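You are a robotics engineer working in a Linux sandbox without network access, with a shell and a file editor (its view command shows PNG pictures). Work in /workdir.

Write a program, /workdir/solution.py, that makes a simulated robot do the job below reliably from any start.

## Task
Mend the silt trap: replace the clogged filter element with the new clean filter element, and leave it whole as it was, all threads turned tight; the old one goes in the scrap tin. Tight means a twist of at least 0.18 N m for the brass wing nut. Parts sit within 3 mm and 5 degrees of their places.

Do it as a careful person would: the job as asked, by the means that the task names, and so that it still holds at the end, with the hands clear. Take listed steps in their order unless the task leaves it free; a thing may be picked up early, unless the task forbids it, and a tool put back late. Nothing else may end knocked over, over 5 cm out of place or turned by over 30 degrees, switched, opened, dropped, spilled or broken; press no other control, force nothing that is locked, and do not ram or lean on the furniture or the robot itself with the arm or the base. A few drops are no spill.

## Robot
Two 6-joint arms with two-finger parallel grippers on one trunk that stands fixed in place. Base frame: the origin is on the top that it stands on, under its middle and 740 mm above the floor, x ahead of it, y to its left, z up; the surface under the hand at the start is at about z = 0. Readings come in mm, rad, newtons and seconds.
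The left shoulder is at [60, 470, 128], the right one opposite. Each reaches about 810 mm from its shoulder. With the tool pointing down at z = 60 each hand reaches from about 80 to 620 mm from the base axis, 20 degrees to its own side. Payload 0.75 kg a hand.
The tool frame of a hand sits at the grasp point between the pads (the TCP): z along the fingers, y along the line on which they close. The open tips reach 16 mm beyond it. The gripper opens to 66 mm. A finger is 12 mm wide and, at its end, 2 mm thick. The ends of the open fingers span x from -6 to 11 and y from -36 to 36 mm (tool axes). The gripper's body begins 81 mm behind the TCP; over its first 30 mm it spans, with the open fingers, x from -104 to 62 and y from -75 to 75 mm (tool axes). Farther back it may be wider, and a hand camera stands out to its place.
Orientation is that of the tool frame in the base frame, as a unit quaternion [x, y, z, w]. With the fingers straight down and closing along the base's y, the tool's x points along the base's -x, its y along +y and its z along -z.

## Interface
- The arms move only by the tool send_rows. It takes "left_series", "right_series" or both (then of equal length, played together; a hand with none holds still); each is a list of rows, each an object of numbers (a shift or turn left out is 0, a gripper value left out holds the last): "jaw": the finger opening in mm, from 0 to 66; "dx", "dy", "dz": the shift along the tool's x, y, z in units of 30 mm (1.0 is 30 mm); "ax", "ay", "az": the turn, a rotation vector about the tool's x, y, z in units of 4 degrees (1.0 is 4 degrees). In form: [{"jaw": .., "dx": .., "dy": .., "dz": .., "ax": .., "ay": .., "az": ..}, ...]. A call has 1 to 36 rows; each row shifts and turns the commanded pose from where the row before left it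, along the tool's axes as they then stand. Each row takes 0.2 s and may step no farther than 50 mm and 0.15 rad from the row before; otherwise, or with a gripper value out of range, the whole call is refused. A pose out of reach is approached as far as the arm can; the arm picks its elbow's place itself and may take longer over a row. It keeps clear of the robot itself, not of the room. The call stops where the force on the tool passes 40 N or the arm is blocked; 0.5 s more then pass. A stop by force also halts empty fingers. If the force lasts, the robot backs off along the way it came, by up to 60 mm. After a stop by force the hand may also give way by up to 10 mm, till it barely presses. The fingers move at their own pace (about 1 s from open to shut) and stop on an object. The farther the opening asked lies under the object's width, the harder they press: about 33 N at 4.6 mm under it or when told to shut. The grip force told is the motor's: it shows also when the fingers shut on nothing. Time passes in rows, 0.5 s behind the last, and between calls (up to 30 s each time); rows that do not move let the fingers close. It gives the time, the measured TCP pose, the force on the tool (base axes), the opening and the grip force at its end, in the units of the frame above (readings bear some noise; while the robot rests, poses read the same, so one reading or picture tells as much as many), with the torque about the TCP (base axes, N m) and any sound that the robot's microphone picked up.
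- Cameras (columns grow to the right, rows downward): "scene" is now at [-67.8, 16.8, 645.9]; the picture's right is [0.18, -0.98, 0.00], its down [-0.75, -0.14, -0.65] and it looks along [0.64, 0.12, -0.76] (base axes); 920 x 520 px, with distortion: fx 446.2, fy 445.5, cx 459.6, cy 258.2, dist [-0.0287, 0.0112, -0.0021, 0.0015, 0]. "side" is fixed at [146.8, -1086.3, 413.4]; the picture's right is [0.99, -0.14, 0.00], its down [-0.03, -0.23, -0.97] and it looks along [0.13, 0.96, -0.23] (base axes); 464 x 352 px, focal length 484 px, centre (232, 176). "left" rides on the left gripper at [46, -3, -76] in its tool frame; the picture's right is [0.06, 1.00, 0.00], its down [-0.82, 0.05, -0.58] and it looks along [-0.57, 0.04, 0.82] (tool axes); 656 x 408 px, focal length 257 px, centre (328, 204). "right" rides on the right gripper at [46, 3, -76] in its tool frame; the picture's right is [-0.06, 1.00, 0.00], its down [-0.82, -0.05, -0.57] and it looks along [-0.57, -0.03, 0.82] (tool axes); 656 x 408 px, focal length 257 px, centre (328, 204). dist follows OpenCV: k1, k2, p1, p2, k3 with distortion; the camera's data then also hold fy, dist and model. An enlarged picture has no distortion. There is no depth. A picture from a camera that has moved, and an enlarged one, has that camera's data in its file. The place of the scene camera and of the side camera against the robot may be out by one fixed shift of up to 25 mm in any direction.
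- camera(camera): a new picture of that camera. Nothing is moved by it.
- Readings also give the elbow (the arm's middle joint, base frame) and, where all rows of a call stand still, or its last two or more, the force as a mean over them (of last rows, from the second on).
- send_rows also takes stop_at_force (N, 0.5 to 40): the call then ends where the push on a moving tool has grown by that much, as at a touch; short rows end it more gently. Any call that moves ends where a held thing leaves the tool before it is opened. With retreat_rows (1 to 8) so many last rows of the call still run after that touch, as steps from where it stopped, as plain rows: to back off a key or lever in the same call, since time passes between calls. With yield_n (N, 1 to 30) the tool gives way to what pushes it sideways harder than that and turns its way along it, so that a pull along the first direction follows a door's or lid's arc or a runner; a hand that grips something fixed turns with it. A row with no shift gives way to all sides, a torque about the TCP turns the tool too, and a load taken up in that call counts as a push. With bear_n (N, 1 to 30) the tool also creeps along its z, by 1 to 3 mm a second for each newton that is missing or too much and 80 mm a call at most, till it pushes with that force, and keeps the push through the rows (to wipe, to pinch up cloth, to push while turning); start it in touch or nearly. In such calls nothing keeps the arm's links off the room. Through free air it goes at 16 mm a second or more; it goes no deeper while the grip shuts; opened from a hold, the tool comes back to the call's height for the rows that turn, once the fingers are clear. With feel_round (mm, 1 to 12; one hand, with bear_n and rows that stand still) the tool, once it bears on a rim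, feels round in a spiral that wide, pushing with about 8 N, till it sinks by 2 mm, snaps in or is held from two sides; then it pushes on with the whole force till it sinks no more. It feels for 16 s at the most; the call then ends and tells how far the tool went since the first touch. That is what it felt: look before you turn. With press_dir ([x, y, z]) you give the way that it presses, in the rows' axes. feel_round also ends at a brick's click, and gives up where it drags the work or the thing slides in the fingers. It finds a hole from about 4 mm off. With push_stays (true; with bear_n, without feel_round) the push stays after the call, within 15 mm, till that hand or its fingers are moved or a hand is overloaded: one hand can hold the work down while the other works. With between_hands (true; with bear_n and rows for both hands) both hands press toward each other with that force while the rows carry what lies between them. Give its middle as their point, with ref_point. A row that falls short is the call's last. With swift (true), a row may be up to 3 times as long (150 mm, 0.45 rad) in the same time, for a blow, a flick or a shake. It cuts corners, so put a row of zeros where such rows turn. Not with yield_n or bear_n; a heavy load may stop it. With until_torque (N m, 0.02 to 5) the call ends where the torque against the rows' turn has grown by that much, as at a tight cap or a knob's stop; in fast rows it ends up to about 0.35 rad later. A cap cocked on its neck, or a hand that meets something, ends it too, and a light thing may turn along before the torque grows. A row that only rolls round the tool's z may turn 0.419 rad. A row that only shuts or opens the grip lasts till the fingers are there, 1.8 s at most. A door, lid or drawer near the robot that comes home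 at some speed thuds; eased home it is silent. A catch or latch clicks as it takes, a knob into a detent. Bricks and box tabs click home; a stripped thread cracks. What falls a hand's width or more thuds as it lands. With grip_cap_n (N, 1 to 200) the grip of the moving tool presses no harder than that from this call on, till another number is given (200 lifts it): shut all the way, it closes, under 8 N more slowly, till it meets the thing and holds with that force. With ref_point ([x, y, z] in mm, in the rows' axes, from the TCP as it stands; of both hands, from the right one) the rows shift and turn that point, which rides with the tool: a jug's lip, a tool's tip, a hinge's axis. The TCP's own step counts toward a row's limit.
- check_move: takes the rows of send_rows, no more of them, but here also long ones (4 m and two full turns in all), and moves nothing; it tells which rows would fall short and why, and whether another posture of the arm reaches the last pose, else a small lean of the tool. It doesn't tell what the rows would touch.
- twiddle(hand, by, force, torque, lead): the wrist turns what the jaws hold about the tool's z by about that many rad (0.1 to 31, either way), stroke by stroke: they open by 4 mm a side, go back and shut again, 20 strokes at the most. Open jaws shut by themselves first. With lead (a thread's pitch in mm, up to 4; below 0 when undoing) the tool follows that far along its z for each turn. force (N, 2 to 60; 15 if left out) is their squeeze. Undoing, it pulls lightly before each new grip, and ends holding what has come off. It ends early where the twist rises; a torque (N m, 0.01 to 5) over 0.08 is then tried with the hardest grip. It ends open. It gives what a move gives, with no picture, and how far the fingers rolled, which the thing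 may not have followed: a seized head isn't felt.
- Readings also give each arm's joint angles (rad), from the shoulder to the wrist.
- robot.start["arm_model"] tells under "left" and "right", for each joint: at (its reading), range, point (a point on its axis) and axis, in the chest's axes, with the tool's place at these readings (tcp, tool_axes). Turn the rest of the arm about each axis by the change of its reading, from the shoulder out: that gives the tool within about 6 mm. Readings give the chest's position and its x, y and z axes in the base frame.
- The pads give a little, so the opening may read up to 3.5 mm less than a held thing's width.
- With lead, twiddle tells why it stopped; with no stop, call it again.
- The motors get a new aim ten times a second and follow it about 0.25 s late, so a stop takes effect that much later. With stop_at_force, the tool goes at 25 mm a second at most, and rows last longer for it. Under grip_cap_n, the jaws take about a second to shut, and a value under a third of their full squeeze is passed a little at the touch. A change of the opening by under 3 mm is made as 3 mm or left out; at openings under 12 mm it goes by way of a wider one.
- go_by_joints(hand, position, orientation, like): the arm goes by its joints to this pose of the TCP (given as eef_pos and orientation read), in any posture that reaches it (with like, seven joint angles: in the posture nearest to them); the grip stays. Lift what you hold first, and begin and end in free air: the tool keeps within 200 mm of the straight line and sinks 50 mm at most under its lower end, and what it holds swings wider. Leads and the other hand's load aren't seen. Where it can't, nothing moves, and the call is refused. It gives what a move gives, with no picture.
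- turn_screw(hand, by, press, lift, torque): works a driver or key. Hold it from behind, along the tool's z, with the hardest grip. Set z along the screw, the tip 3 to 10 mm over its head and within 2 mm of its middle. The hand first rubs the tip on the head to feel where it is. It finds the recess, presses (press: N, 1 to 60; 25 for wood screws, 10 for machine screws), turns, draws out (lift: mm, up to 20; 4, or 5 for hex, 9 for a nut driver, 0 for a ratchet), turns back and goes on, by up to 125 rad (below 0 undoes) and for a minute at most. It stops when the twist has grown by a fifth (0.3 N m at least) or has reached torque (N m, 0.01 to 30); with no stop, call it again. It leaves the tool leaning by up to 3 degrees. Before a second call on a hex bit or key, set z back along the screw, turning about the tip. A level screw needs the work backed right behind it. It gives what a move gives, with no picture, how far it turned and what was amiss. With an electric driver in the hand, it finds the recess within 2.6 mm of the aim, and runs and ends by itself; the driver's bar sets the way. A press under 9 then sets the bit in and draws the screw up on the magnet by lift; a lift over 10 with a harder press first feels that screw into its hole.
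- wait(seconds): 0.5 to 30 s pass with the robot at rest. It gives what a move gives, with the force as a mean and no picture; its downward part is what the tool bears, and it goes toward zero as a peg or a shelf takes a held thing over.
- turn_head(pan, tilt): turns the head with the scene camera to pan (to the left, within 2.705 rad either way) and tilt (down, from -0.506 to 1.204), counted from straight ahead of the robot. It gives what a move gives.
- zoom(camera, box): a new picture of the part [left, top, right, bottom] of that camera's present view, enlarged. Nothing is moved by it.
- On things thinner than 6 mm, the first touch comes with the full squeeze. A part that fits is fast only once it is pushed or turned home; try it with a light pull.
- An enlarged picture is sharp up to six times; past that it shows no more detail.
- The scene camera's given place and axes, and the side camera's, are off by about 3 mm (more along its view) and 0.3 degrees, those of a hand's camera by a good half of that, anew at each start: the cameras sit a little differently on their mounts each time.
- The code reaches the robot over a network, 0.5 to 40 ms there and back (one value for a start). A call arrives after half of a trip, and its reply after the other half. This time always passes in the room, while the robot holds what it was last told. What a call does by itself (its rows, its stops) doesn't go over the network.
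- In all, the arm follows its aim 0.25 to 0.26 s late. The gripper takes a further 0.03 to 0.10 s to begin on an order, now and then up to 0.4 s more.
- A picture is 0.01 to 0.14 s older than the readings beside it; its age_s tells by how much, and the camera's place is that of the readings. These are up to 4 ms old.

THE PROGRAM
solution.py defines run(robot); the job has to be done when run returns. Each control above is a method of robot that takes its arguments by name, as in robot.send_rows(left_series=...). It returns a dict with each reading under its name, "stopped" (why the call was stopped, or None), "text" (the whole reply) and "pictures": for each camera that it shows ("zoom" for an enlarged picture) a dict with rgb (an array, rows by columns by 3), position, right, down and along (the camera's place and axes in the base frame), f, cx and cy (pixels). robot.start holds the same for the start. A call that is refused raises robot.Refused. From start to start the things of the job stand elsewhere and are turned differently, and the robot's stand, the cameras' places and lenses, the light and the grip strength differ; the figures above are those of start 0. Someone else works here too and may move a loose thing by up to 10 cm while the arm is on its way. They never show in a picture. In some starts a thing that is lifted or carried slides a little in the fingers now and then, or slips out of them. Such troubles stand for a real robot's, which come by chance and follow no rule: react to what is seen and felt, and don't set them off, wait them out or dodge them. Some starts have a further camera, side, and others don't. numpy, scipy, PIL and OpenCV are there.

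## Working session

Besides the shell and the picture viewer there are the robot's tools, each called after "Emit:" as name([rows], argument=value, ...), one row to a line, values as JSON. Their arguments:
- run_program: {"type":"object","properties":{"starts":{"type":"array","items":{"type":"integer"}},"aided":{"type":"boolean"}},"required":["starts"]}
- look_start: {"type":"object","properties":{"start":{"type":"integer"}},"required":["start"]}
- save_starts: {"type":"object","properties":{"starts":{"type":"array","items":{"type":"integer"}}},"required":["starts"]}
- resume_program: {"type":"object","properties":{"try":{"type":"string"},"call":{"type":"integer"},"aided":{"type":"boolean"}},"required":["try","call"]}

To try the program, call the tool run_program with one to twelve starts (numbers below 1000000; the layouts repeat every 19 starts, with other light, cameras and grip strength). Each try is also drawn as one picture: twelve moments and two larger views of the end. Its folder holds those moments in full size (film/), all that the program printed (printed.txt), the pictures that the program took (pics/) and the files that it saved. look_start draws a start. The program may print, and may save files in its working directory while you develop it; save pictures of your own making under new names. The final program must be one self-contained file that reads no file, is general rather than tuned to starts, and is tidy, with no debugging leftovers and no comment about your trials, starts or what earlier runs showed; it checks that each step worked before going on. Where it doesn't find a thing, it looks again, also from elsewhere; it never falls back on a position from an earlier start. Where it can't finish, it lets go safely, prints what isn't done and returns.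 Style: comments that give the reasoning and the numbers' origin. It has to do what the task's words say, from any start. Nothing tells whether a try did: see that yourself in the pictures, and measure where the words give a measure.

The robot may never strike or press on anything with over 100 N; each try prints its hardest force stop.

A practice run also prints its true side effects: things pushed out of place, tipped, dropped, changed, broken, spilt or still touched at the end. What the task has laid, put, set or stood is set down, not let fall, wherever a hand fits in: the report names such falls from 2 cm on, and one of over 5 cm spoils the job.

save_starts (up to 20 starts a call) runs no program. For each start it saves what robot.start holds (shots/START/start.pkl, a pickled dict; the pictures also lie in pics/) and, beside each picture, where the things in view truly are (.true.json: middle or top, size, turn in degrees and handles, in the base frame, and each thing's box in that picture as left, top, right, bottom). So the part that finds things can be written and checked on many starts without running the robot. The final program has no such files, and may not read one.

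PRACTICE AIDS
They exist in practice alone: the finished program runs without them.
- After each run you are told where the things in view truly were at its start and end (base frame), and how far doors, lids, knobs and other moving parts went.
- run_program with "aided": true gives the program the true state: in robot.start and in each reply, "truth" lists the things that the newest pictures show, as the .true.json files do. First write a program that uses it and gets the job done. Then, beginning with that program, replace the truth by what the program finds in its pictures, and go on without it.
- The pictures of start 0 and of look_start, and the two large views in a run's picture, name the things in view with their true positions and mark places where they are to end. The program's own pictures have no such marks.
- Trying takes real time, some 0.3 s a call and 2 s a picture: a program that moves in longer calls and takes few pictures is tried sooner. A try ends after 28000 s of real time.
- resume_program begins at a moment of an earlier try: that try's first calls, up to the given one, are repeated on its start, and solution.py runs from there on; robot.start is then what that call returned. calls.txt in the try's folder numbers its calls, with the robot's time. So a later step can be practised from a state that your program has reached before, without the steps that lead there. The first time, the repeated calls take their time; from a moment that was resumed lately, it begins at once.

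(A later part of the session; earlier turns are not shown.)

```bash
    @staticmethod
    def sample(image, pixels):
        pixels = np.float32(pixels - 0.5)
        return cv2.remap(image, pixels[..., 0], pixels[..., 1], cv2.INTER_LINEAR, borderMode=cv2.BORDER_REPLICATE)

    def gradients(self, blur):
        """The products xx, xy and yy of the colour gradient."""
        smooth = cv2.GaussianBlur(self.lab, (0, 0), blur)
        dx, dy = cv2.Sobel(smooth, -1, 1, 0) / 8, cv2.Sobel(smooth, -1, 0, 1) / 8
        return (dx * dx).sum(2), (dx * dy).sum(2), (dy * dy).sum(2)

    @functools.cached_property
    def edge_maps(self):
        """For twelve directions: from 0 to 1, how clear an edge lies across it near each pixel."""
        xx, xy, yy = self.gradients(SPREAD / 3)
        energy = xx + yy + 1e-6
        strength = np.sqrt(energy) / (np.sqrt(energy) + 1.5)
        disc = cv2.getStructuringElement(cv2.MORPH_ELLIPSE, (2 * SPREAD + 1,) * 2)
        maps = []
        for angle in np.arange(12) * np.pi / 12:
            cos, sin = np.cos(angle), np.sin(angle)
            share = np.clip((cos * cos * xx + 2 * cos * sin * xy + sin * sin * yy) / energy, 0, 1)
            maps.append(cv2.GaussianBlur(cv2.dilate(np.float32(share ** 6 * strength), disc), (0, 0), SPREAD / 2))
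        return np.array(maps)

    def outline(self, thing, pose):
        """The thing's edge points that nothing hides: their places and directions."""
        eye = self.pose[:3, 3]
        edges = thing.edges(apply(inv(pose), eye))
        points, directions = apply(pose, edges[:, :3]), edges[:, 3:] @ pose[:3, :3].T
        lines = points[:, None] + unit(eye - points)[:, None] * SIGHT_LINE[:, None]
        free = ~thing.solid(apply(inv(pose), lines)).any(1)
        for owner, solid, place in self.screens:
            if owner is not thing:
                free &= ~solid(apply(inv(place), lines)).any(1)
        return points[free], directions[free]

    def normals(self, points, directions):
        return unit(self.pixels(points + 0.05 * directions) - self.pixels(points))[:, ::-1] * (1, -1)

    def scores(self, points, directions, shifts):
        """How well the outline lies on edges of the picture, for each of the shifts."""
        normals = self.normals(points, directions)
        which = np.rint(np.arctan2(normals[:, 1], normals[:, 0]) * 12 / np.pi).astype(int) % 12
        local = np.float32(apply(inv(self.pose), points) + (shifts @ self.pose[:3, :3])[:, None])
        pixels = self.project(local).astype(int)
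        inside = self.shows(pixels)
        pixels[~inside] = 0
        return np.where(inside, self.edge_maps[which, pixels[..., 1], pixels[..., 0]], 0.2).mean(1)

    def nearest_edges(self, points, directions, window):
        """Across each outline point, the likeliest edge: its pixel, its normal and a weight."""
        pixels, normals = self.pixels(points), self.normals(points, directions)
        steps = np.arange(-window - 1, window + 1.01, 0.5)
        across = pixels[:, None] + steps[:, None] * normals[:, None]
        along = (normals[:, ::-1] * (1, -1))[:, None]
        profile = np.mean([self.sample(self.lab, across + side * along) for side in (-1.5, 0, 1.5)], 0)
        slope = np.linalg.norm(profile[:, 2:] - profile[:, :-2], axis=2)
        before, here, after, steps = slope[:, :-2], slope[:, 1:-1], slope[:, 2:], steps[2:-2]
        merit = (here >= after) * (here > before) * here / (here + 4) * np.exp(-(steps / window) ** 2)
        best = np.arange(len(points)), merit.argmax(1)
        curve = np.minimum(before[best] - 2 * here[best] + after[best], -1e-6)
        found = self.shows(pixels) & (merit[best] > 0)
        offset = np.where(found, steps[best[1]] + 0.25 * (before[best] - after[best]) / curve, 0)
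        return pixels + offset[:, None] * normals, normals, found * np.clip((here[best] - 1) / 3, 0, 1)


def fit(view, thing, guesses, reach, doubt, depth=0.0, frame=None):
    """The thing's pose in a view, and the share of its outline that lies on edges there.

    Each guess is tried within reach across the line of sight and within depth along it; the best
    are refined. doubt is how far a guess may be out, as three shifts and three turns about the
    axes of frame (the base's axes, at the thing's middle, if there is none).
    """
    trials = []
    for guess in guesses:
        points, directions = view.outline(thing, guess)
        if len(points) < 20:
            continue
        sight = apply(guess, thing.lines[:, :3].mean(0)) - view.pose[:3, 3]
        distance = np.linalg.norm(sight)
        step = 0.8 * SPREAD * distance / view.f
        stride = step * distance / max(np.ptp(points, axis=0))
        across = unit(np.cross(view.pose[:3, 1], sight))
        axes = np.array([across, np.cross(unit(sight), across), unit(sight)])
        lateral, deep = (np.arange(-n, n + 1) for n in (int(reach / step + 0.5), int(depth / stride + 0.5)))
        shifts = np.stack(np.meshgrid(lateral * step, lateral * step, deep * stride), -1).reshape(-1, 3) @ axes
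        scores = view.scores(points[::2], directions[::2], shifts)
        trials.append((scores.max(), guess, shifts[scores.argmax()], distance))
    trials.sort(key=lambda trial: -trial[0])
    fits = [refine(view, thing, *trial[1:], np.array(doubt), frame) for trial in trials[:3]]
    return max(fits, key=lambda result: result[1], default=(guesses[0], 0.0))


def refine(view, thing, guess, offset, distance, doubt, frame):
    frame = shift(*thing.middle(guess)) if frame is None else frame
    values = np.r_[offset @ frame[:3, :3], 0, 0, 0]
    per_mm = view.f / distance
    share = 0.0
    for window in (10, 6, 4, 3, 2):
        points, directions = view.outline(thing, frame @ twist(values) @ inv(frame) @ guess)
        if view.shows(view.pixels(points)).sum() < 20:
            return guess, 0.0
        window *= max(1.0, per_mm / 4)
        hits, normals, weights = view.nearest_edges(points, directions, window)
        local = apply(inv(frame @ twist(values)), points)

        def misses(values):
            return ((view.pixels(apply(frame @ twist(values), local)) - hits) * normals).sum(1)

        def residuals(values):
            # Far-off edges belong to something else and fade out. Errors of the shape are common
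            # to neighbouring points, so a single point is trusted to 1 mm only.
            miss = misses(values)
            return np.r_[weights * miss / np.hypot(1, 3 * miss / window) / max(per_mm, 1.0), values / doubt]

        values = least_squares(residuals, values, x_scale=(1, 1, 1, 0.02, 0.02, 0.02), max_nfev=8).x
        on_edge = (abs(misses(values)) < max(0.9, 0.35 * per_mm)) & (weights > 0.3)
        share = on_edge.sum() / max(view.shows(hits).sum(), 0.6 * len(hits))
    return frame @ twist(values) @ inv(frame) @ guess, share


def likely_places(view, thing, known):
    """Places on the bench where something compact of the thing's colour shows, likeliest first."""
    hidden = np.zeros(view.size[::-1], np.uint8)
    for other in known:
        cv2.fillConvexPoly(hidden, cv2.convexHull(np.int32(view.pixels(apply(other.pose, other.lines[:, :3])))), 1)
    blur = 0.7 * thing.radius * view.f / view.pose[2, 3]
    xx, xy, yy = (cv2.GaussianBlur(product * (1 - hidden), (0, 0), blur) for product in view.gradients(0.5))
    # A straight edge has gradients in one direction only, a compact thing in all.
    compact = np.sqrt(np.maximum(xx + yy - np.hypot(xx - yy, 2 * xy), 0))
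    tinted = cv2.GaussianBlur(np.float32(thing.tint(*np.moveaxis(view.colour, -1, 0))) * (1 - hidden), (0, 0), blur)
    # All of the bench that the hands can work on, short of the robot's own feet.
    places = grid(np.arange(-20, 560, 4), np.arange(-520, 521, 4), [BOARD_TOP + thing.height / 2])
    places = places[np.all([np.hypot(*(places[:, :2] - (x, y)).T) > r for x, y, r, _ in ROBOT_POSTS], 0)]
    pixels = view.pixels(places)
    places, pixels = places[view.shows(pixels)], pixels[view.shows(pixels)].astype(int)
    heat = (compact * tinted)[pixels[:, 1], pixels[:, 0]]
    least = 0.1 * heat.max(initial=0)
    while heat.max(initial=0) > least:
        place = places[heat.argmax()]
        yield place[:2]
        heat[np.linalg.norm(places - place, axis=1) < 30 + thing.radius] = 0


E
cat > d_arm.py <<'E'
# ---------------------------------------------------------------------------- an arm

JOINTS = [0, 1, 3, 4, 5, 6]  # the readings hold a seventh joint that this arm lacks
STIFFNESS = np.array([170, 110, 200, 85, 85, 40.0])  # N m/rad, from torque against lag
ROLL_LIMIT = 2.9  # the last joint's range, less what calibration and lag may add
# The mast and the arms' feet as upright posts: x, y, radius, top.
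ROBOT_POSTS = [(0, 0, 50, 700), (60, 470, 110, 150), (60, -470, 110, 150)]


class Link:
    """The robot, and its newest readings."""

    def __init__(self, robot):
        self.robot, self.readings = robot, robot.start

    def call(self, control, **arguments):
        try:
            reply = getattr(self.robot, control)(**arguments)
        except self.robot.Refused as refusal:
            raise Trouble(f"{control} was refused: {refusal}")
        if "left_eef_pos" in reply:
            self.readings = reply
        return reply

    def zoom(self, camera, pose, points):
        box = zoom_box(self.robot.start["pictures"][camera], pose, points)
        return self.call("zoom", camera=camera, box=[float(edge) for edge in box])["pictures"]["zoom"]


class Arm:
    """Kinematics and motion of one arm.

    The joints' readings are off by fixed angles (offset, found by calibration); all angles and
    poses here include them. The joints are soft and sticky, so each is commanded past its goal by
    the width of its friction band, and the readings then tell what is left to trim.
    """

    def __init__(self, link, name):
        self.link, self.name = link, name
        start = link.robot.start
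        model = start["arm_model"][name]
        shoulder, elbow, wrist, tcp = np.array([*np.array(model["point"])[[1, 3, 5]], model["tcp"]])
        self.shoulder = shoulder + start["chest position"]
        self.upper, self.fore, self.hand = np.linalg.norm([elbow - shoulder, wrist - elbow, tcp - wrist], axis=1)
        self.crank = model["at"][3] - np.arccos(unit(elbow - shoulder) @ unit(wrist - elbow))
        self.sense = model["axis"][0][2]  # the arms are mirror images
        self.span = np.hypot(self.upper + self.fore * np.cos(0.3), self.fore * np.sin(0.3))  # elbow bent a little
        self.limits = np.array(model["range"])[JOINTS].T + [[0.1], [-0.1]]
        self.offset = np.zeros(6)
        self.anchor()
        self.told_mount = inv(self.pose) @ camera_pose(start["pictures"][name])
        self.mount = self.told_mount
        self.load = self.held = None  # the part in the hand, and its pose in the tool frame

    def frames(self, q):
        steps = (shift(*self.shoulder) @ turn(z=self.sense * q[0]), turn(y=q[1] + self.crank),
                 shift(z=self.upper) @ turn(y=q[2] - self.crank), shift(z=self.fore) @ turn(z=self.sense * q[3]),
                 turn(y=q[4]), turn(z=self.sense * q[5]), shift(z=self.hand))
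        return np.array(list(itertools.accumulate(steps, np.matmul)))

    def forward(self, q):
        return self.frames(q)[-1]

    def jacobian(self, q, point=-1):
        frames = self.frames(q)
        axes = np.array([f[:3, 1] if j in (1, 2, 4) else self.sense * f[:3, 2] for j, f in enumerate(frames[:6])])
        return np.c_[np.cross(axes, frames[point, :3, 3] - frames[:6, :3, 3]), axes].T

    def inverse(self, pose):
        """The joint angles for a tool pose, elbow up and wrist bent down; None if out of reach."""
        x, y, z = apply(pose, (0, 0, -self.hand)) - self.shoulder
        out, distance = np.hypot(x, y), np.linalg.norm((x, y, z))
        if distance > self.span or out < 150:
            return None
        bend = np.arccos((distance ** 2 - self.upper ** 2 - self.fore ** 2) / (2 * self.upper * self.fore))
        lean = np.arctan2(out, z) - np.arctan2(self.fore * np.sin(bend), self.upper + self.fore * np.cos(bend))
        wrist = (turn(z=np.arctan2(y, x)) @ turn(y=lean + bend)).T @ pose
        q = np.array([self.sense * np.arctan2(y, x), lean - self.crank, bend + self.crank,
                      self.sense * np.arctan2(wrist[1, 2], wrist[0, 2]), np.arccos(np.clip(wrist[2, 2], -1, 1)),
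                      self.sense * np.arctan2(wrist[2, 1], -wrist[2, 0])])
        return q

    def reaches(self, pose):
        q = self.inverse(pose)
        return (q is not None and q[4] > 0.3 and abs(q[3]) < 1.6 and abs(q[5]) < ROLL_LIMIT
                and (q - self.offset > self.limits[0]).all() and (q - self.offset < self.limits[1]).all())

    def raised(self, pose, height):
        """The pose lifted to that height, or as near to it as the arm gets."""
        x, y, z = apply(pose, (0, 0, -self.hand)) - self.shoulder
        room = np.sqrt(max((self.span - 1) ** 2 - x * x - y * y, 0)) - z
        return shift(z=max(0, min(height - pose[2, 3], room))) @ pose

    def read(self, name):
        return self.link.readings[f"{self.name}_{name}"]

    @property
    def q(self):
        """The joint angles. They are told to 0.001 rad only, so the TCP's reading refines them."""
        q = np.array(self.read("joint angles"))[JOINTS]
        slopes = self.jacobian(q)[:3] / 0.15
        rest = (self.read("eef_pos") - self.forward(q)[:3, 3]) / 0.15
        return q + np.linalg.solve(slopes.T @ slopes + np.eye(6) / 0.0006 ** 2, slopes.T @ rest) + self.offset

    @property
    def pose(self):
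        return self.forward(self.q)

    def band(self, q):
        """Middle and half width of the lag at which each joint sticks; measured against reach."""
        frames = self.frames(q)
        weight = 0.75 * frames[4, :3, 3] + 0.25 * frames[6, :3, 3]
        shoulder, elbow = (weight - frames[1:3, :3, 3]) @ frames[0, :3, 0]
        middle = np.array([0, 5.5 - 0.058 * shoulder, -0.0236 * elbow, 0, 0, 0]) / 1000
        return middle + self.bias, np.array([2.3, 1.8 + 0.037 * shoulder, 2 + 0.017 * abs(elbow), 3, 4.3, 1.5]) / 1000

    def anchor(self):
        """Work out from the motors' torques where the robot is aiming, as after a stop."""
        q, self.bias = self.q, np.zeros(6)
        force = self.link.readings.get(f"{self.name}_mean force", self.read("ft_force"))
        torques = self.jacobian(q, point=4).T @ np.r_[np.array(force) / 1000, self.read("torque")]
        self.aim = q + self.band(q)[0] - torques / STIFFNESS

    def send(self, aims, **options):
        """Command these joint angles in turn. Returns why the robot stopped, if it did."""
        rows, last = [], self.aim
        for aim in aims:
            step = inv(self.forward(last - self.offset)) @ self.forward(aim - self.offset)
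            rolls = abs(aim - last)[:5].max() < 1e-9
            angle = max(np.linalg.norm(rotvec(step)), abs(aim - last).max())
            count = int(max(np.linalg.norm(step[:3, 3]) / 45, angle / (0.41 if rolls else 0.14))) + 1
            poses = [self.forward(q - self.offset) for q in np.linspace(last, aim, count + 1)]
            for before, after in zip(poses, poses[1:]):
                step = inv(before) @ after
                values = zip(("dx", "dy", "dz", "ax", "ay", "az"), np.r_[step[:3, 3] / 30, rotvec(step) / rad(4)])
                rows.append({key: float(value) for key, value in values if abs(value) > 1e-7})
            last = aim
        for first in range(0, len(rows), 36):
            reply = self.link.call("send_rows", **{f"{self.name}_series": rows[first:first + 36]}, **options)
            if reply["stopped"]:
                self.anchor()
                return reply["stopped"]
        self.aim = last
        return None

    def follow(self, path):
        """Lead each joint along the path by its friction band, then rest it in the band's middle."""
        at, side, aims = self.q, np.zeros(6), []
        for q in path:
            moves = abs(q - at) > 0.0007
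            side = np.where(moves, np.sign(q - at), side)
            middle, half = self.band(q)
            if not aims and abs(q - at).max() > 0.01:
                aims.append(at + middle + side * half)
            at = np.where(moves, q, at)
            aims.append(at + middle + side * half)
        stopped = self.send([*aims, aims[-1], at + middle])
        if stopped:
            raise Trouble(f"the {self.name} arm stopped: {stopped}")
        self.bias += 0.3 * abs(side) * np.clip(at - self.q, -0.008, 0.008)

    def line(self, start, goal, step):
        """Joint angles along a straight line of the TCP; None if a part of it is out of reach."""
        first, last = self.inverse(start), self.inverse(goal)
        if last is None:
            return None
        first = self.q if first is None else first
        count = int(max(np.linalg.norm((goal - start)[:3, 3]) / step, abs(last - first).max() / 0.1)) + 1
        path = []
        for part in np.linspace(0, 1, count + 1)[1:]:
            pose = self.forward(first + part * (last - first))
            pose[:3, 3] = (start + part * (goal - start))[:3, 3]
            path.append(self.inverse(pose))
        return None if any(q is None for q in path) else path

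    def go(self, goal, step=20.0, trims=3):
        """Move straight to the goal, step mm a row."""
        path = self.line(self.pose, goal, step)
        if path is None:
            raise Trouble(f"the {self.name} arm can't reach there")
        self.follow(path)
        self.trim(goal, trims)

    def trim(self, goal, rounds=3):
        """Close in on the goal. A joint that starts again jumps a little, so use as few as will do."""
        tolerance = np.array([0.5, 0.5, 1.0, 0.008, 0.008, 0.008])
        for _ in range(rounds):
            q = self.q
            error = difference(goal, self.forward(q)) / tolerance
            if max(np.hypot(*error[:2]), *abs(error[2:])) < 1:
                return
            slopes, choices = self.jacobian(q) / tolerance[:, None], []
            for big in ([], [2], [0], [0, 2], [1, 2], [0, 1, 2]):
                used, change = [*big, 3, 4, 5], np.zeros(6)
                change[used] = np.linalg.lstsq(slopes[:, used], error, rcond=None)[0]
                choices.append((np.sum((error - slopes @ change) ** 2) + np.sum((0.001 * slopes[:, used]) ** 2), change))
            self.follow([q + min(choices, key=lambda choice: choice[0])[1]])

    def roll(self, angle, step=0.4, rest=0, **options):
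        """Turn the last joint alone; to the left as seen from above, with the fingers down."""
        count = int(abs(angle) / step) + 1
        aims = [self.aim - np.eye(6)[5] * self.sense * angle * (i + 1) / count for i in range(count)]
        return self.send(aims + aims[-1:] * rest, **options)

    @property
    def rolled(self):
        return -self.sense * self.q[5]

    def jaw(self, opening, **options):
        self.link.call("send_rows", **{f"{self.name}_series": [{"jaw": float(opening)}]}, **options)

    def picture(self, points=None):
        """A picture from the hand camera, and the tool's pose as it was taken."""
        picture = self.link.zoom(self.name, self.pose @ self.mount, points)
        q = self.inverse(camera_pose(picture) @ inv(self.told_mount))
        return picture, self.pose if q is None else self.forward(q + self.offset)


E
cat > e_job.py <<'E'
# ---------------------------------------------------------------------------- the job

SEEN = 0.45  # share of an outline on edges from which a thing counts as seen
HOVER = 55.0  # from this far back the open fingers clear any part, and the camera sees it well
CLEAR = 25.0  # room kept on the way: the arm may sag by 16 mm in a fast move
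SQUEEZE = 25.0  # N: holds the heaviest part and dents none
PINCH = DOWN @ shift(*-TIPS)  # the tool's pose with the fingertips at the origin
# A lying part is stood up with the hand leaning 50 degrees, camera down, and so 40 degrees the
# other way afterwards: in both poses the gripper's body then stays 30 mm over the bench.
STAND_UP_LEAN = rad(50)
# The outside of the hand in the tool frame, from the robot's description: open fingers, body,
# camera and wrist.
HAND = np.vstack([[(TIPS[0] + x * (5 + 0.2 * back), y * (35 + 0.5 * back), TIPS[2] - back)
                   for x, y, back in grid((-1, 1), (-1, 1), (0, 20, 40, 60))],
                  grid(np.linspace(-104, 62, 8), np.linspace(-75, 75, 7), (-81, -111)),
                  grid((46, 70), (-25, 25), (-70,)), ring(45, -200, 8)[:, :3]])

# The nut is turned with the half-open fingers between its wings, like a dog clutch: a pinch on
# the wing tips slips at 0.3 N m. The hub is 17 mm wide and the wings span 44 mm.
CLUTCH_OPENING, CLUTCH_FREE = 27.0, 58.0
CLUTCH_HEIGHT = 138.0  # of the fingertips: 7 mm over the bowl, within the wings over all the thread
CLUTCH_PLAY = rad(47.5)  # from square to the wings until a finger meets them
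THREAD = 12 * np.pi  # 6 mm of thread at a pitch of 1 mm
TIGHT = 0.36  # N m: twice what is asked, as the wrist's friction blurs the reading


def is_upright(pose):
    return pose[2, 2] > 0.9


class Job:
    def __init__(self, robot):
        self.link = Link(robot)
        self.arms = [Arm(self.link, "left"), Arm(self.link, "right")]
        things = make_things()
        self.board, self.head, self.closed, self.tin = (things[n] for n in ("board", "head", "closed", "tin"))
        self.parts = [things[n] for n in ("clean", "old", "disc", "bowl", "nut")]
        self.clean, self.old, self.disc, self.bowl, self.nut = self.parts
        self.fitter = None  # the arm that works on the trap
        self.scene_pose = camera_pose(robot.start["pictures"]["scene"])
        self.scene_error = np.eye(4)  # from where the head camera is said to be to where it is
        self.to_undo = THREAD + np.pi

    # ------------------------------------------------------------ what stands where

    def standing(self, *but):
        """The things whose place is known and that are in no hand."""
        but = [*but, *(arm.load for arm in self.arms)]
        return [thing for thing in (self.head, self.tin, *self.parts) if thing.pose is not None and thing not in but]

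    def on_rod(self, part):
        return is_upright(part.pose) and apart(part.pose, self.head.pose) < 10

    def in_tin(self, part):
        return abs(apply(inv(self.tin.pose), part.middle(part.pose))[:2]).max() < 50

    def inside_board(self, x, y):
        """How far a place lies inside the board's outline; below 0 outside of it."""
        return min(self.board.lines[:, :2].max(0) - abs(apply(inv(self.board.pose), (x, y, 0))[:2]))

    def resting(self, thing, x, y, yaw, lying=False):
        """The pose of a thing at rest on the board or the table, with its middle over x, y."""
        ground = BOARD_TOP if self.inside_board(x, y) > 0 else 0.0
        if lying:
            return shift(x, y, ground + thing.radius) @ turn(z=yaw) @ LYING @ shift(z=-thing.height / 2)
        return shift(x, y, ground) @ turn(z=yaw)

    def posts(self, *but):
        """All that the hand has to keep clear of, as upright posts: x, y, radius, top."""
        posts = list(ROBOT_POSTS)
        for thing in self.standing(*but):
            if thing is self.head:
                posts += [(*thing.pose[:2, 3], 35, ROD_TOP + 6)]
                posts += [(*apply(thing.pose, (0, y, 0))[:2], 25, 48) for y in (-65, 65)]
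                posts += [(*apply(thing.pose, (x, y, 0))[:2], 30, 19) for x, y in grid((-30, 30), (-60, 0, 60))]
            elif thing is self.tin:
                posts += [(*apply(thing.pose, (x, y, 0))[:2], 35, 39) for x, y in grid((-30, 30), (-30, 30))]
            else:
                x, y, z = thing.middle(thing.pose)
                half = thing.height / 2
                posts += [(x, y, thing.radius, z + half) if is_upright(thing.pose)
                          else (x, y, np.hypot(thing.radius, half), z + thing.radius)]
        return np.array(posts, float)

    @staticmethod
    def room(points, posts):
        """The least distance between the points and the posts."""
        beside = np.linalg.norm(points[:, None, :2] - posts[:, :2], axis=2) - posts[:, 2]
        return np.maximum(beside, points[:, None, 2] - posts[:, 3]).min()

    # ------------------------------------------------------------ looking

    def screens(self):
        return [(thing, thing.solid, thing.pose) for thing in self.standing()]

    def hand_view(self, arm, points=None):
        picture, tool = arm.picture(points)
        screens = [*self.screens(), (None, fingers(arm.read("grip_width"))[1], tool)]
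        if arm.load:
            screens.append((arm.load, arm.load.solid, tool @ arm.held))
        return View(picture, tool @ arm.mount, screens), tool

    def scene_view(self, points=None):
        picture = self.link.zoom("scene", self.scene_error @ self.scene_pose, points)
        self.scene_pose = camera_pose(picture)
        return View(picture, self.scene_error @ self.scene_pose, self.screens())

    @staticmethod
    def around(thing, pose, margin):
        """Points that bound a thing and a margin round it."""
        points = apply(pose, thing.lines[:, :3])
        return np.vstack([points + margin * way for way in np.vstack([np.eye(3)[:2], -np.eye(3)[:2]])])

    def sight(self, arm, thing, reach, yaws=(0.0,)):
        """Measure a thing that should be near its last place, with the hand camera."""
        view, _ = self.hand_view(arm, self.around(thing, thing.pose, reach + 4))
        middle = shift(*thing.middle(thing.pose))
        guesses = [middle @ turn(z=yaw) @ inv(middle) @ thing.pose for yaw in yaws]
        pose, share = fit(view, thing, guesses, reach, (30, 30, 4, 0.01, 0.01, 0.2), depth=max(8, reach / 2))
        if share < SEEN:
            raise Trouble(f"the {thing.name} is not where it was")
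        # At rest a thing is level, whatever small lean the fit gives it.
        if is_upright(thing.pose):
            level = turn(z=heading(pose if thing in (self.nut, self.tin) else thing.pose))
        else:
            level = turn(z=np.arctan2(pose[1, 2], pose[0, 2])) @ LYING
        thing.pose = shift(*thing.middle(pose)) @ level @ shift(z=-thing.height / 2)

    def yaws(self, thing, span):
        """The turns, within span either way, that are worth trying for a thing at rest."""
        if is_upright(thing.pose) and thing not in (self.nut, self.tin):
            return (0.0,)
        return np.linspace(-span, span, 2 * int(span / 0.1) + 1)

    def sight_load(self, arm, view, tool):
        """Measure the part in the hand. It can slide along the pads and swing between them."""
        part = arm.load
        if abs(arm.read("grip_width") - part.width) > 4:
            raise Trouble(f"the {part.name} is not in the hand as it should be")
        pads = tool @ shift(*TIPS)
        guesses = [pads @ turn(y=swing) @ inv(pads) @ tool @ arm.held for swing in (0, -0.1, 0.1, -0.2, 0.2)]
        pose, share = fit(view, part, guesses, 6, (4, 0.7, 4, 0.015, 0.05, 0.02), depth=8, frame=pads)
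        if share < SEEN:
            raise Trouble(f"the {part.name} has shifted in the hand")
        arm.held = inv(tool) @ pose

    def sight_head(self, view, tool):
        """The trap's pose as this arm sees it from here; that cancels what calibration has left."""
        pose, share = fit(view, self.head, [self.head.pose], 5, (3, 3, 3, 0.007, 0.007, 0.02), depth=4,
                          frame=shift(*tool[:3, 3]))
        if share < SEEN:
            raise Trouble("the trap is not to be seen")
        return pose

    def search(self, thing, guesses_at, doubt, first=()):
        """Find a thing with the head camera, turning the head if need be.

        guesses_at gives the poses to try at a place; the poses in first are tried before all others.
        """
        self.park(*self.arms)
        thing.pose = None
        for pan, tilt in ((0.0, 1.05), (0.6, 1.05), (-0.6, 1.05)):
            self.link.call("turn_head", pan=pan, tilt=tilt)
            places = likely_places(self.scene_view(), thing, self.standing(self.tin))
            found = []
            for guesses in itertools.chain(first, (guesses_at(x, y) for x, y in itertools.islice(places, 5))):
                view = self.scene_view(self.around(thing, guesses[0], 45))
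                found.append(fit(view, thing, guesses, 30, doubt, depth=25))
                if found[-1][1] > SEEN + 0.1:
                    break
            pose, share = max(found, key=lambda result: result[1], default=(None, 0))
            if share > SEEN:
                return pose
        raise Trouble(f"the {thing.name} is not to be found")

    def find(self, thing):
        """Find a loose thing, upright or lying, wherever it is."""
        def guesses_at(x, y):
            if thing is self.tin:
                return [self.resting(thing, x, y, yaw) for yaw in np.arange(-0.8, 0.8, 0.05)]
            yaws = np.arange(-np.pi / 2, np.pi / 2, 0.13)
            if thing is self.nut:
                return [self.resting(thing, x, y, yaw) for yaw in yaws]
            return [self.resting(thing, x, y, 0), *(self.resting(thing, x, y, np.pi + yaw, True) for yaw in yaws)]

        thing.pose = self.search(thing, guesses_at, (50, 50, 1, 0.005, 0.005, 0.2))

    # ------------------------------------------------------------ getting ready

    def survey(self):
        """Find the trap and calibrate both arms and the head camera on it; then find the rest."""
        def guesses_at(x, y):
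            return [shift(x, y) @ turn(z=yaw) for yaw in np.arange(-np.pi, np.pi, 0.05)]

        trap = self.search(self.closed, guesses_at, (50, 50, 20, 0.006, 0.006, 0.1))
        self.head.pose = shift(*trap[:2, 3]) @ turn(z=heading(trap))
        self.arms.sort(key=lambda arm: apart(shift(*arm.shoulder), trap))
        self.fitter = self.arms[0]
        self.calibrate(self.fitter, slack=40)
        self.calibrate(self.arms[1], slack=2)
        self.park(*self.arms)
        self.scene_error = shift(*(self.head.pose - trap)[:3, 3])
        for part in (self.old, self.disc, self.bowl, self.nut):
            part.pose = self.head.pose @ shift(z=part.seat)
        guesses = [self.head.pose @ turn(z=yaw) for yaw in np.arange(-0.1, 0.11, 0.02)]
        self.board.pose, share = fit(self.scene_view(), self.board, guesses, 120, (200, 200, 2, 0.005, 0.005, 0.1), depth=60)
        if share < SEEN:
            raise Trouble("the trap's board is not to be seen")
        self.find(self.tin)
        self.find(self.clean)

    def calibrate(self, arm, slack):
        """Find the arm's joint offsets from views of the closed trap, whose place is known to slack mm."""
        x, y = self.head.pose[:2, 3] - arm.shoulder[:2]
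        seen, tips, expected = [], [], self.head.pose
        for aside in rad([0, -45, 45, -20, 20]):
            station = shift(*expected[:2, 3], 215) @ turn(z=np.arctan2(y, x) + aside) @ shift(x=-115) @ DOWN
            if len(seen) == 3 or not arm.reaches(station):
                continue
            self.travel(arm, station, trims=0)
            picture, tool = arm.picture()
            hand, bulk = fingers(arm.read("grip_width"))
            pose, share = fit(View(picture, tool @ arm.mount), hand, [tool], 6, (5, 5, 5, 1e-5, 1e-5, 1e-5), depth=8, frame=tool)
            if share > SEEN:
                tips.append((inv(tool) @ pose)[:3, 3])
            view = View(picture, tool @ arm.mount, [(None, bulk, tool)])
            guesses = [expected @ turn(z=yaw) for yaw in rad(np.arange(-12, 13, 2))]
            pose, share = fit(view, self.closed, guesses, 60, (50, 50, 50, 0.1, 0.1, 0.2), depth=40)
            if share > SEEN:
                seen.append((arm.inverse(tool), inv(pose) @ view.pose))
                expected = shift(*pose[:2, 3]) @ turn(z=heading(self.head.pose))
        if len(seen) < 2 or not tips:
            raise Trouble(f"the {arm.name} hand camera doesn't show the trap and the fingers")
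        mount = shift(*-np.median(tips, 0)) @ arm.mount

        def trap(values):
            return shift(*values[9:11]) @ self.head.pose @ turn(z=values[11])

        def residuals(values):
            # Play and sag leave about 0.7 mm and 0.2 degrees at the camera. The joints are off by
            # more the nearer they are to the hand, and the camera's axes by 0.2 degrees.
            cameras = [difference(arm.forward(q + values[:6]) @ mount @ turn(*values[6:9]), trap(values) @ camera)
                       / np.repeat([0.7, rad(0.2)], 3) for q, camera in seen]
            return np.r_[np.ravel(cameras), values / np.r_[rad([0.8, 0.6, 0.7, 1.5, 2, 4, 0.2, 0.2, 0.2]), slack, slack, slack / 400]]

        values = least_squares(residuals, np.zeros(12), x_scale="jac").x
        arm.offset, arm.aim = arm.offset + values[:6], arm.aim + values[:6]
        arm.mount = mount @ turn(*values[6:9])
        if arm is self.fitter:
            self.head.pose = trap(values)

    # ------------------------------------------------------------ moving about

    def park(self, *arms):
        """Take the arms out to their own sides, clear of the work and of the head camera's view."""
        for arm in arms:
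            place = shift(290, 0.95 * arm.shoulder[1], 250) @ DOWN
            if apart(arm.pose, place) > 40:
                self.cross(arm, place, trims=0)

    def travel(self, arm, goal, trims=2):
        self.park(*(other for other in self.arms if other is not arm))
        self.cross(arm, goal, trims)

    def cross(self, arm, goal, trims):
        """Go up, over and down to the goal, no higher than it takes to clear everything."""
        start, posts, best = arm.pose, self.posts(), (5.0, None, None)
        cloud = np.vstack([HAND, apply(arm.held, arm.load.lines[::4, :3])]) if arm.load else HAND
        for height in np.arange(max(start[2, 3], goal[2, 3]), 320, 15):
            up, over = arm.raised(start, height), arm.raised(goal, height)
            path = arm.line(up, over, 20)
            if path:
                points = np.vstack([apply(pose, cloud) for pose in (up, *map(arm.forward, path))])
                room = min(self.room(points, posts), points[:, 2].min() - BOARD_TOP)
                if room > best[0] + 1:
                    best = room, up, over
                if room > CLEAR:
                    break
        _, up, over = best
        if up is None:
            raise Trouble(f"the {arm.name} arm has no clear way")
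        for before, corner in ((start, up), (up, over), (over, goal)):
            if abs(before - corner).max() > 0.01:
                arm.go(corner, trims=0)
        arm.trim(goal, trims)

    def fits(self, arm, tool, posts):
        """Whether the arm can bring its hand to this pose from behind, and lift it from there."""
        poses = (tool, tool @ shift(z=-HOVER), shift(z=HOVER) @ tool)
        return (all(map(arm.reaches, poses)) and apply(tool, HAND[16:])[:, 2].min() > BOARD_TOP + 10
                and self.room(np.vstack([apply(pose, HAND) for pose in poses]), posts) > 8)

    def grip(self, arm, part, pose, lean=0.0):
        """The tool's pose in the part's frame for a grip that the arm can take; None if there is none."""
        if not is_upright(pose):
            # The fingertips go 10 mm past the axis, a little nearer the top than the middle.
            ways = (np.pi,) if lean else (0, np.pi)
            grips = [shift(z=0.55 * part.height) @ inv(LYING) @ turn(z=way) @ turn(y=-lean) @ shift(z=-10) @ PINCH for way in ways]
        else:
            ways = (0, np.pi) if part is self.nut else np.arange(12) * np.pi / 6 - heading(pose)
            grips = [shift(z=part.hold) @ turn(z=way) @ PINCH for way in ways]
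        but = [part, self.head, *filter(self.on_rod, self.standing())] if apart(pose, self.head.pose) < 10 else [part]
        grips.sort(key=lambda grip: abs(heading(pose @ grip)))
        posts = self.posts(*but)
        return next((grip for grip in grips if self.fits(arm, pose @ grip, posts)), None)

    def free_place(self, arm, part, grip, lying=False, then=None):
        """A pose near the trap where the arm can set the part down and where then(pose) holds."""
        posts = self.posts(part)
        places = grid(np.arange(120, 480, 10), np.arange(-400, 401, 10))
        # Without a further wish the part stays on the arm's own side, since the middle is the
        # only stretch where one arm can leave things for the other.
        if then is None:
            places = places[places[:, 1] * np.sign(arm.shoulder[1]) > 100]
        for x, y in sorted(places, key=lambda place: np.hypot(*(place - (150, self.head.pose[1, 3])))):
            if abs(self.inside_board(x, y)) < 45 or self.room(np.array([(x, y, 0)]), posts) < 70:
                continue
            rests = [self.resting(part, x, y, yaw, lying) for yaw in np.arange(12) * np.pi / 6 - heading(grip)]
            for rest in sorted(rests, key=lambda rest: abs(heading(rest @ grip))):
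                if self.fits(arm, rest @ grip, posts) and (then is None or then(rest)):
                    return rest
        raise Trouble(f"there is no free place for the {part.name}")

    # ------------------------------------------------------------ taking and placing

    def pick(self, arm, part, grip):
        """Look, take the part and lift it clear: off the rod, if it is on it."""
        back = shift(z=-HOVER)
        arm.jaw(OPEN)
        self.travel(arm, part.pose @ grip @ back, trims=1)
        for reach in (25, 6, 6):
            self.sight(arm, part, reach, self.yaws(part, reach / 60))
            if np.linalg.norm(difference(part.pose @ grip @ back, arm.pose)[:3]) < 4:
                break
            arm.go(part.pose @ grip @ back, trims=1)
        arm.go(part.pose @ grip, step=6)
        arm.jaw(0, grip_cap_n=SQUEEZE)
        if abs(arm.read("grip_width") - part.width) > 3:
            raise Trouble(f"the grip missed the {part.name}")
        arm.load, arm.held = part, inv(arm.pose) @ part.pose
        arm.held[1, 3] = 0  # the pads have centred it
        start = arm.pose
        rise = ROD_TOP + 12 - part.pose[2, 3] if self.on_rod(part) else 30
        arm.go(shift(z=14) @ start, step=3, trims=1)
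        if arm.pose[2, 3] < start[2, 3] + 5:
            raise Trouble(f"the {part.name} doesn't come up")
        arm.go(shift(z=rise) @ start, step=6, trims=1)

    def let_go(self, arm):
        """Open the hand, draw it back and see that the part has stayed."""
        part, tool = arm.load, arm.pose
        part.pose, arm.load = tool @ arm.held, None
        arm.jaw(OPEN)
        arm.go(tool @ shift(z=-HOVER), step=8, trims=0)
        self.sight(arm, part, 10, self.yaws(part, 0.2))

    def set_down(self, arm, rest):
        part = arm.load
        self.travel(arm, shift(z=30) @ rest @ inv(arm.held), trims=1)
        self.sight_load(arm, *self.hand_view(arm, self.around(part, arm.pose @ arm.held, 12)))
        goal = rest @ inv(arm.held)
        arm.go(shift(z=10) @ goal, step=6, trims=1)
        # The soft joints make 2 mm of overtravel a push of about 1 N.
        arm.go(shift(z=-2) @ goal, step=3, trims=2)
        self.let_go(arm)

    def carry(self, arm, part, grip, **wishes):
        rest = self.free_place(arm, part, grip, **wishes)
        self.pick(arm, part, grip)
        self.set_down(arm, rest)

    def fetch(self, part, taker):
        """Bring a part to stand upright where the taker can grip it, and return that grip."""
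        def suits_taker(pose):
            return self.grip(taker, part, pose) is not None

        for _ in range(4):
            if is_upright(part.pose) and suits_taker(part.pose):
                return self.grip(taker, part, part.pose)
            lean = 0.0 if is_upright(part.pose) else STAND_UP_LEAN
            arms = sorted(self.arms, key=lambda arm: apart(shift(*arm.shoulder), part.pose))
            for slant, arm in itertools.product((lean, 0.0), arms):
                grip = self.grip(arm, part, part.pose, slant)
                if grip is None:
                    continue
                if slant == lean:
                    self.carry(arm, part, grip, then=suits_taker)
                else:  # no room for the leaning hand: lay the part where there is some
                    self.carry(arm, part, grip, lying=True, then=lambda pose: self.grip(arm, part, pose, lean) is not None)
                break
            else:
                break
        raise Trouble(f"the {part.name} can't be gripped where it is")

    # ------------------------------------------------------------ the steps

    def take_off(self, part):
        if self.on_rod(part):
            if part is self.nut:
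                self.undo_nut()
            self.carry(self.fitter, part, self.fetch(part, self.fitter))

    def scrap(self, part):
        if self.in_tin(part):
            return
        arm = min(self.arms, key=lambda arm: apart(shift(*arm.shoulder), self.tin.pose))
        if arm is not self.fitter and self.on_rod(part):
            self.carry(self.fitter, part, self.fetch(part, self.fitter), then=lambda pose: self.grip(arm, part, pose) is not None)
        self.pick(arm, part, self.fetch(part, arm))
        floor = shift(z=4) @ turn(z=-heading(inv(arm.held)) - heading(self.tin.pose))
        self.travel(arm, shift(-40, 0, 100) @ self.tin.pose @ floor @ inv(arm.held), trims=0)
        self.sight(arm, self.tin, 30, self.yaws(self.tin, 0.2))
        self.set_down(arm, shift(*self.tin.pose[:2, 3], BOARD_TOP) @ turn(z=heading(self.tin.pose)) @ floor)

    def put_on(self, part):
        """Thread a part onto the rod and lower it to its seat."""
        arm = self.fitter
        seat = part.seat + (THREAD / (2 * np.pi) if part is self.nut else 0)
        if self.on_rod(part) and part.pose[2, 3] < seat + 3:
            return
        self.pick(arm, part, self.fetch(part, arm))
        head = self.head.pose
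        yaw = turn(z=-heading(inv(arm.held)) - heading(head))

        def tool_at(height):
            return head @ shift(z=height) @ yaw @ inv(arm.held)

        self.travel(arm, tool_at(ROD_TOP + 12), trims=0)
        for gate in part.gates:
            for _ in range(4):
                arm.go(tool_at(gate + 7), step=6)
                view, tool = self.hand_view(arm, np.vstack([self.around(part, arm.pose @ arm.held, 8), self.around(self.head, head, 6)]))
                self.sight_load(arm, view, tool)
                head = self.sight_head(view, tool)
                if apart(tool @ arm.held, head @ shift(z=gate + 7)) > 1.5:
                    continue
                arm.trim(tool_at(gate + 7))
                below = tool_at(max(gate - 12, seat - 2))
                arm.go(below, step=2, trims=2)
                if arm.pose[2, 3] < below[2, 3] + 6:
                    break
            else:
                raise Trouble(f"the {part.name} doesn't go onto the rod")
        arm.go(tool_at(seat - 2), step=4, trims=2)
        self.let_go(arm)
        if not self.on_rod(part) or part.pose[2, 3] > seat + 3:
            raise Trouble(f"the {part.name} is not down on its seat")

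    def engage(self, way):
        """Centre the wrist on the nut and close the clutch, as far back as the wrist can start.

        way is 1 to undo and -1 to do up. Returns how far the wrist is then turned that way.
        """
        arm, nut = self.fitter, self.nut
        arm.trim(shift(*nut.pose[:2, 3], CLUTCH_HEIGHT + TIPS[2]) @ turn(z=heading(arm.pose)) @ DOWN, 2)
        square = way * (arm.rolled + heading(nut.pose) + np.pi / 2 - heading(arm.pose))
        start = (square + ROLL_LIMIT - 0.1) % np.pi - ROLL_LIMIT + 0.1
        arm.roll(way * start - arm.rolled)
        arm.jaw(CLUTCH_OPENING, grip_cap_n=SQUEEZE)
        if arm.read("grip_width") > CLUTCH_OPENING + 4:
            raise Trouble("the fingers have met the nut's wings")
        return start

    def disengage(self, way):
        """Open the clutch and see how the nut stands now."""
        arm, nut = self.fitter, self.nut
        nut.pose = shift(*nut.pose[:3, 3]) @ turn(z=wrap(heading(arm.pose) + way * (np.pi / 2 - CLUTCH_PLAY), np.pi))
        arm.roll(-way * 0.3)
        arm.jaw(CLUTCH_FREE)
        self.sight(arm, nut, 4, self.yaws(nut, np.pi / 2))

    def approach_nut(self):
        arm, nut = self.fitter, self.nut
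        work = shift(z=CLUTCH_HEIGHT + TIPS[2]) @ DOWN
        arm.jaw(CLUTCH_FREE)
        self.travel(arm, shift(*nut.pose[:2, 3], 35) @ work)
        self.sight(arm, nut, 10, self.yaws(nut, np.pi / 2))
        arm.go(shift(*nut.pose[:2, 3]) @ work, step=5)
        self.sight(arm, nut, 4, self.yaws(nut, 0.2))

    def leave_nut(self):
        self.fitter.go(shift(z=40) @ self.fitter.pose, step=6, trims=0)

    def undo_nut(self):
        """Turn the nut off its thread, ending with its wings across the robot's view."""
        arm, nut = self.fitter, self.nut
        self.approach_nut()
        # Should it not lift off afterwards, the next attempt gives it another two turns.
        left, self.to_undo = self.to_undo - wrap(heading(nut.pose), np.pi), 4 * np.pi
        for _ in range(20):
            if left < 0.3:
                return self.leave_nut()
            before = heading(nut.pose)
            sweep = min(left, 2.0 - self.engage(1) - CLUTCH_PLAY)
            stopped = arm.roll(CLUTCH_PLAY + sweep, step=0.25)
            if stopped:
                raise Trouble(f"undoing the nut stopped: {stopped}")
            self.disengage(1)
            left -= sweep + wrap(heading(nut.pose) - before - sweep, np.pi)
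        raise Trouble("the nut doesn't turn")

    def tighten(self, nut):
        arm = self.fitter
        self.approach_nut()
        for _ in range(20):
            start = self.engage(-1)
            arm.roll(-0.3, rest=2)
            idle = arm.read("torque")[2]  # the wrist's own friction, felt while the clutch has play
            twist_now = 0.0
            if arm.roll(start + 0.3 - 2.0, step=0.13, until_torque=0.1):
                # The nut has met the bowl. From here the twist grows by about 0.03 N m a step.
                while twist_now < TIGHT and -arm.rolled < ROLL_LIMIT:
                    arm.roll(-0.04, rest=2)
                    twist_now = arm.read("torque")[2] - idle
            self.disengage(-1)
            if twist_now >= TIGHT:
                self.leave_nut()
                if nut.pose[2, 3] > nut.seat + 3:
                    raise Trouble("the nut is tight, but not down on the bowl")
                return
        raise Trouble("the nut doesn't come tight")

    def free_hands(self):
        for arm in self.arms:
            arm.load = None
            arm.jaw(OPEN)
            arm.go(arm.raised(arm.pose, arm.pose[2, 3] + 40), step=8, trims=0)

    def persist(self, step, part):
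        """Do a step; after any trouble free the hands, find the part again and repeat it."""
        for attempts_left in (4, 3, 2, 1, 0):
            try:
                return step(part)
            except Trouble as trouble:
                if not attempts_left:
                    raise
                print(f"Looking again: {trouble}.")
                self.free_hands()
                self.find(part)

    def steps(self):
        yield "find the trap, the tin and the clean element", self.survey
        for text, step, part in (
                ("bring the {} within reach", lambda part: self.fetch(part, self.fitter), self.clean),
                *(("take off the {}", self.take_off, part) for part in (self.nut, self.bowl, self.disc)),
                ("put the {} in the tin", self.scrap, self.old),
                *(("fit the {}", self.put_on, part) for part in (self.clean, self.disc, self.bowl, self.nut)),
                ("tighten the {}", self.tighten, self.nut)):
            yield text.format(part.name), functools.partial(self.persist, step, part)
        yield "take the hands away", lambda: self.park(*self.arms)


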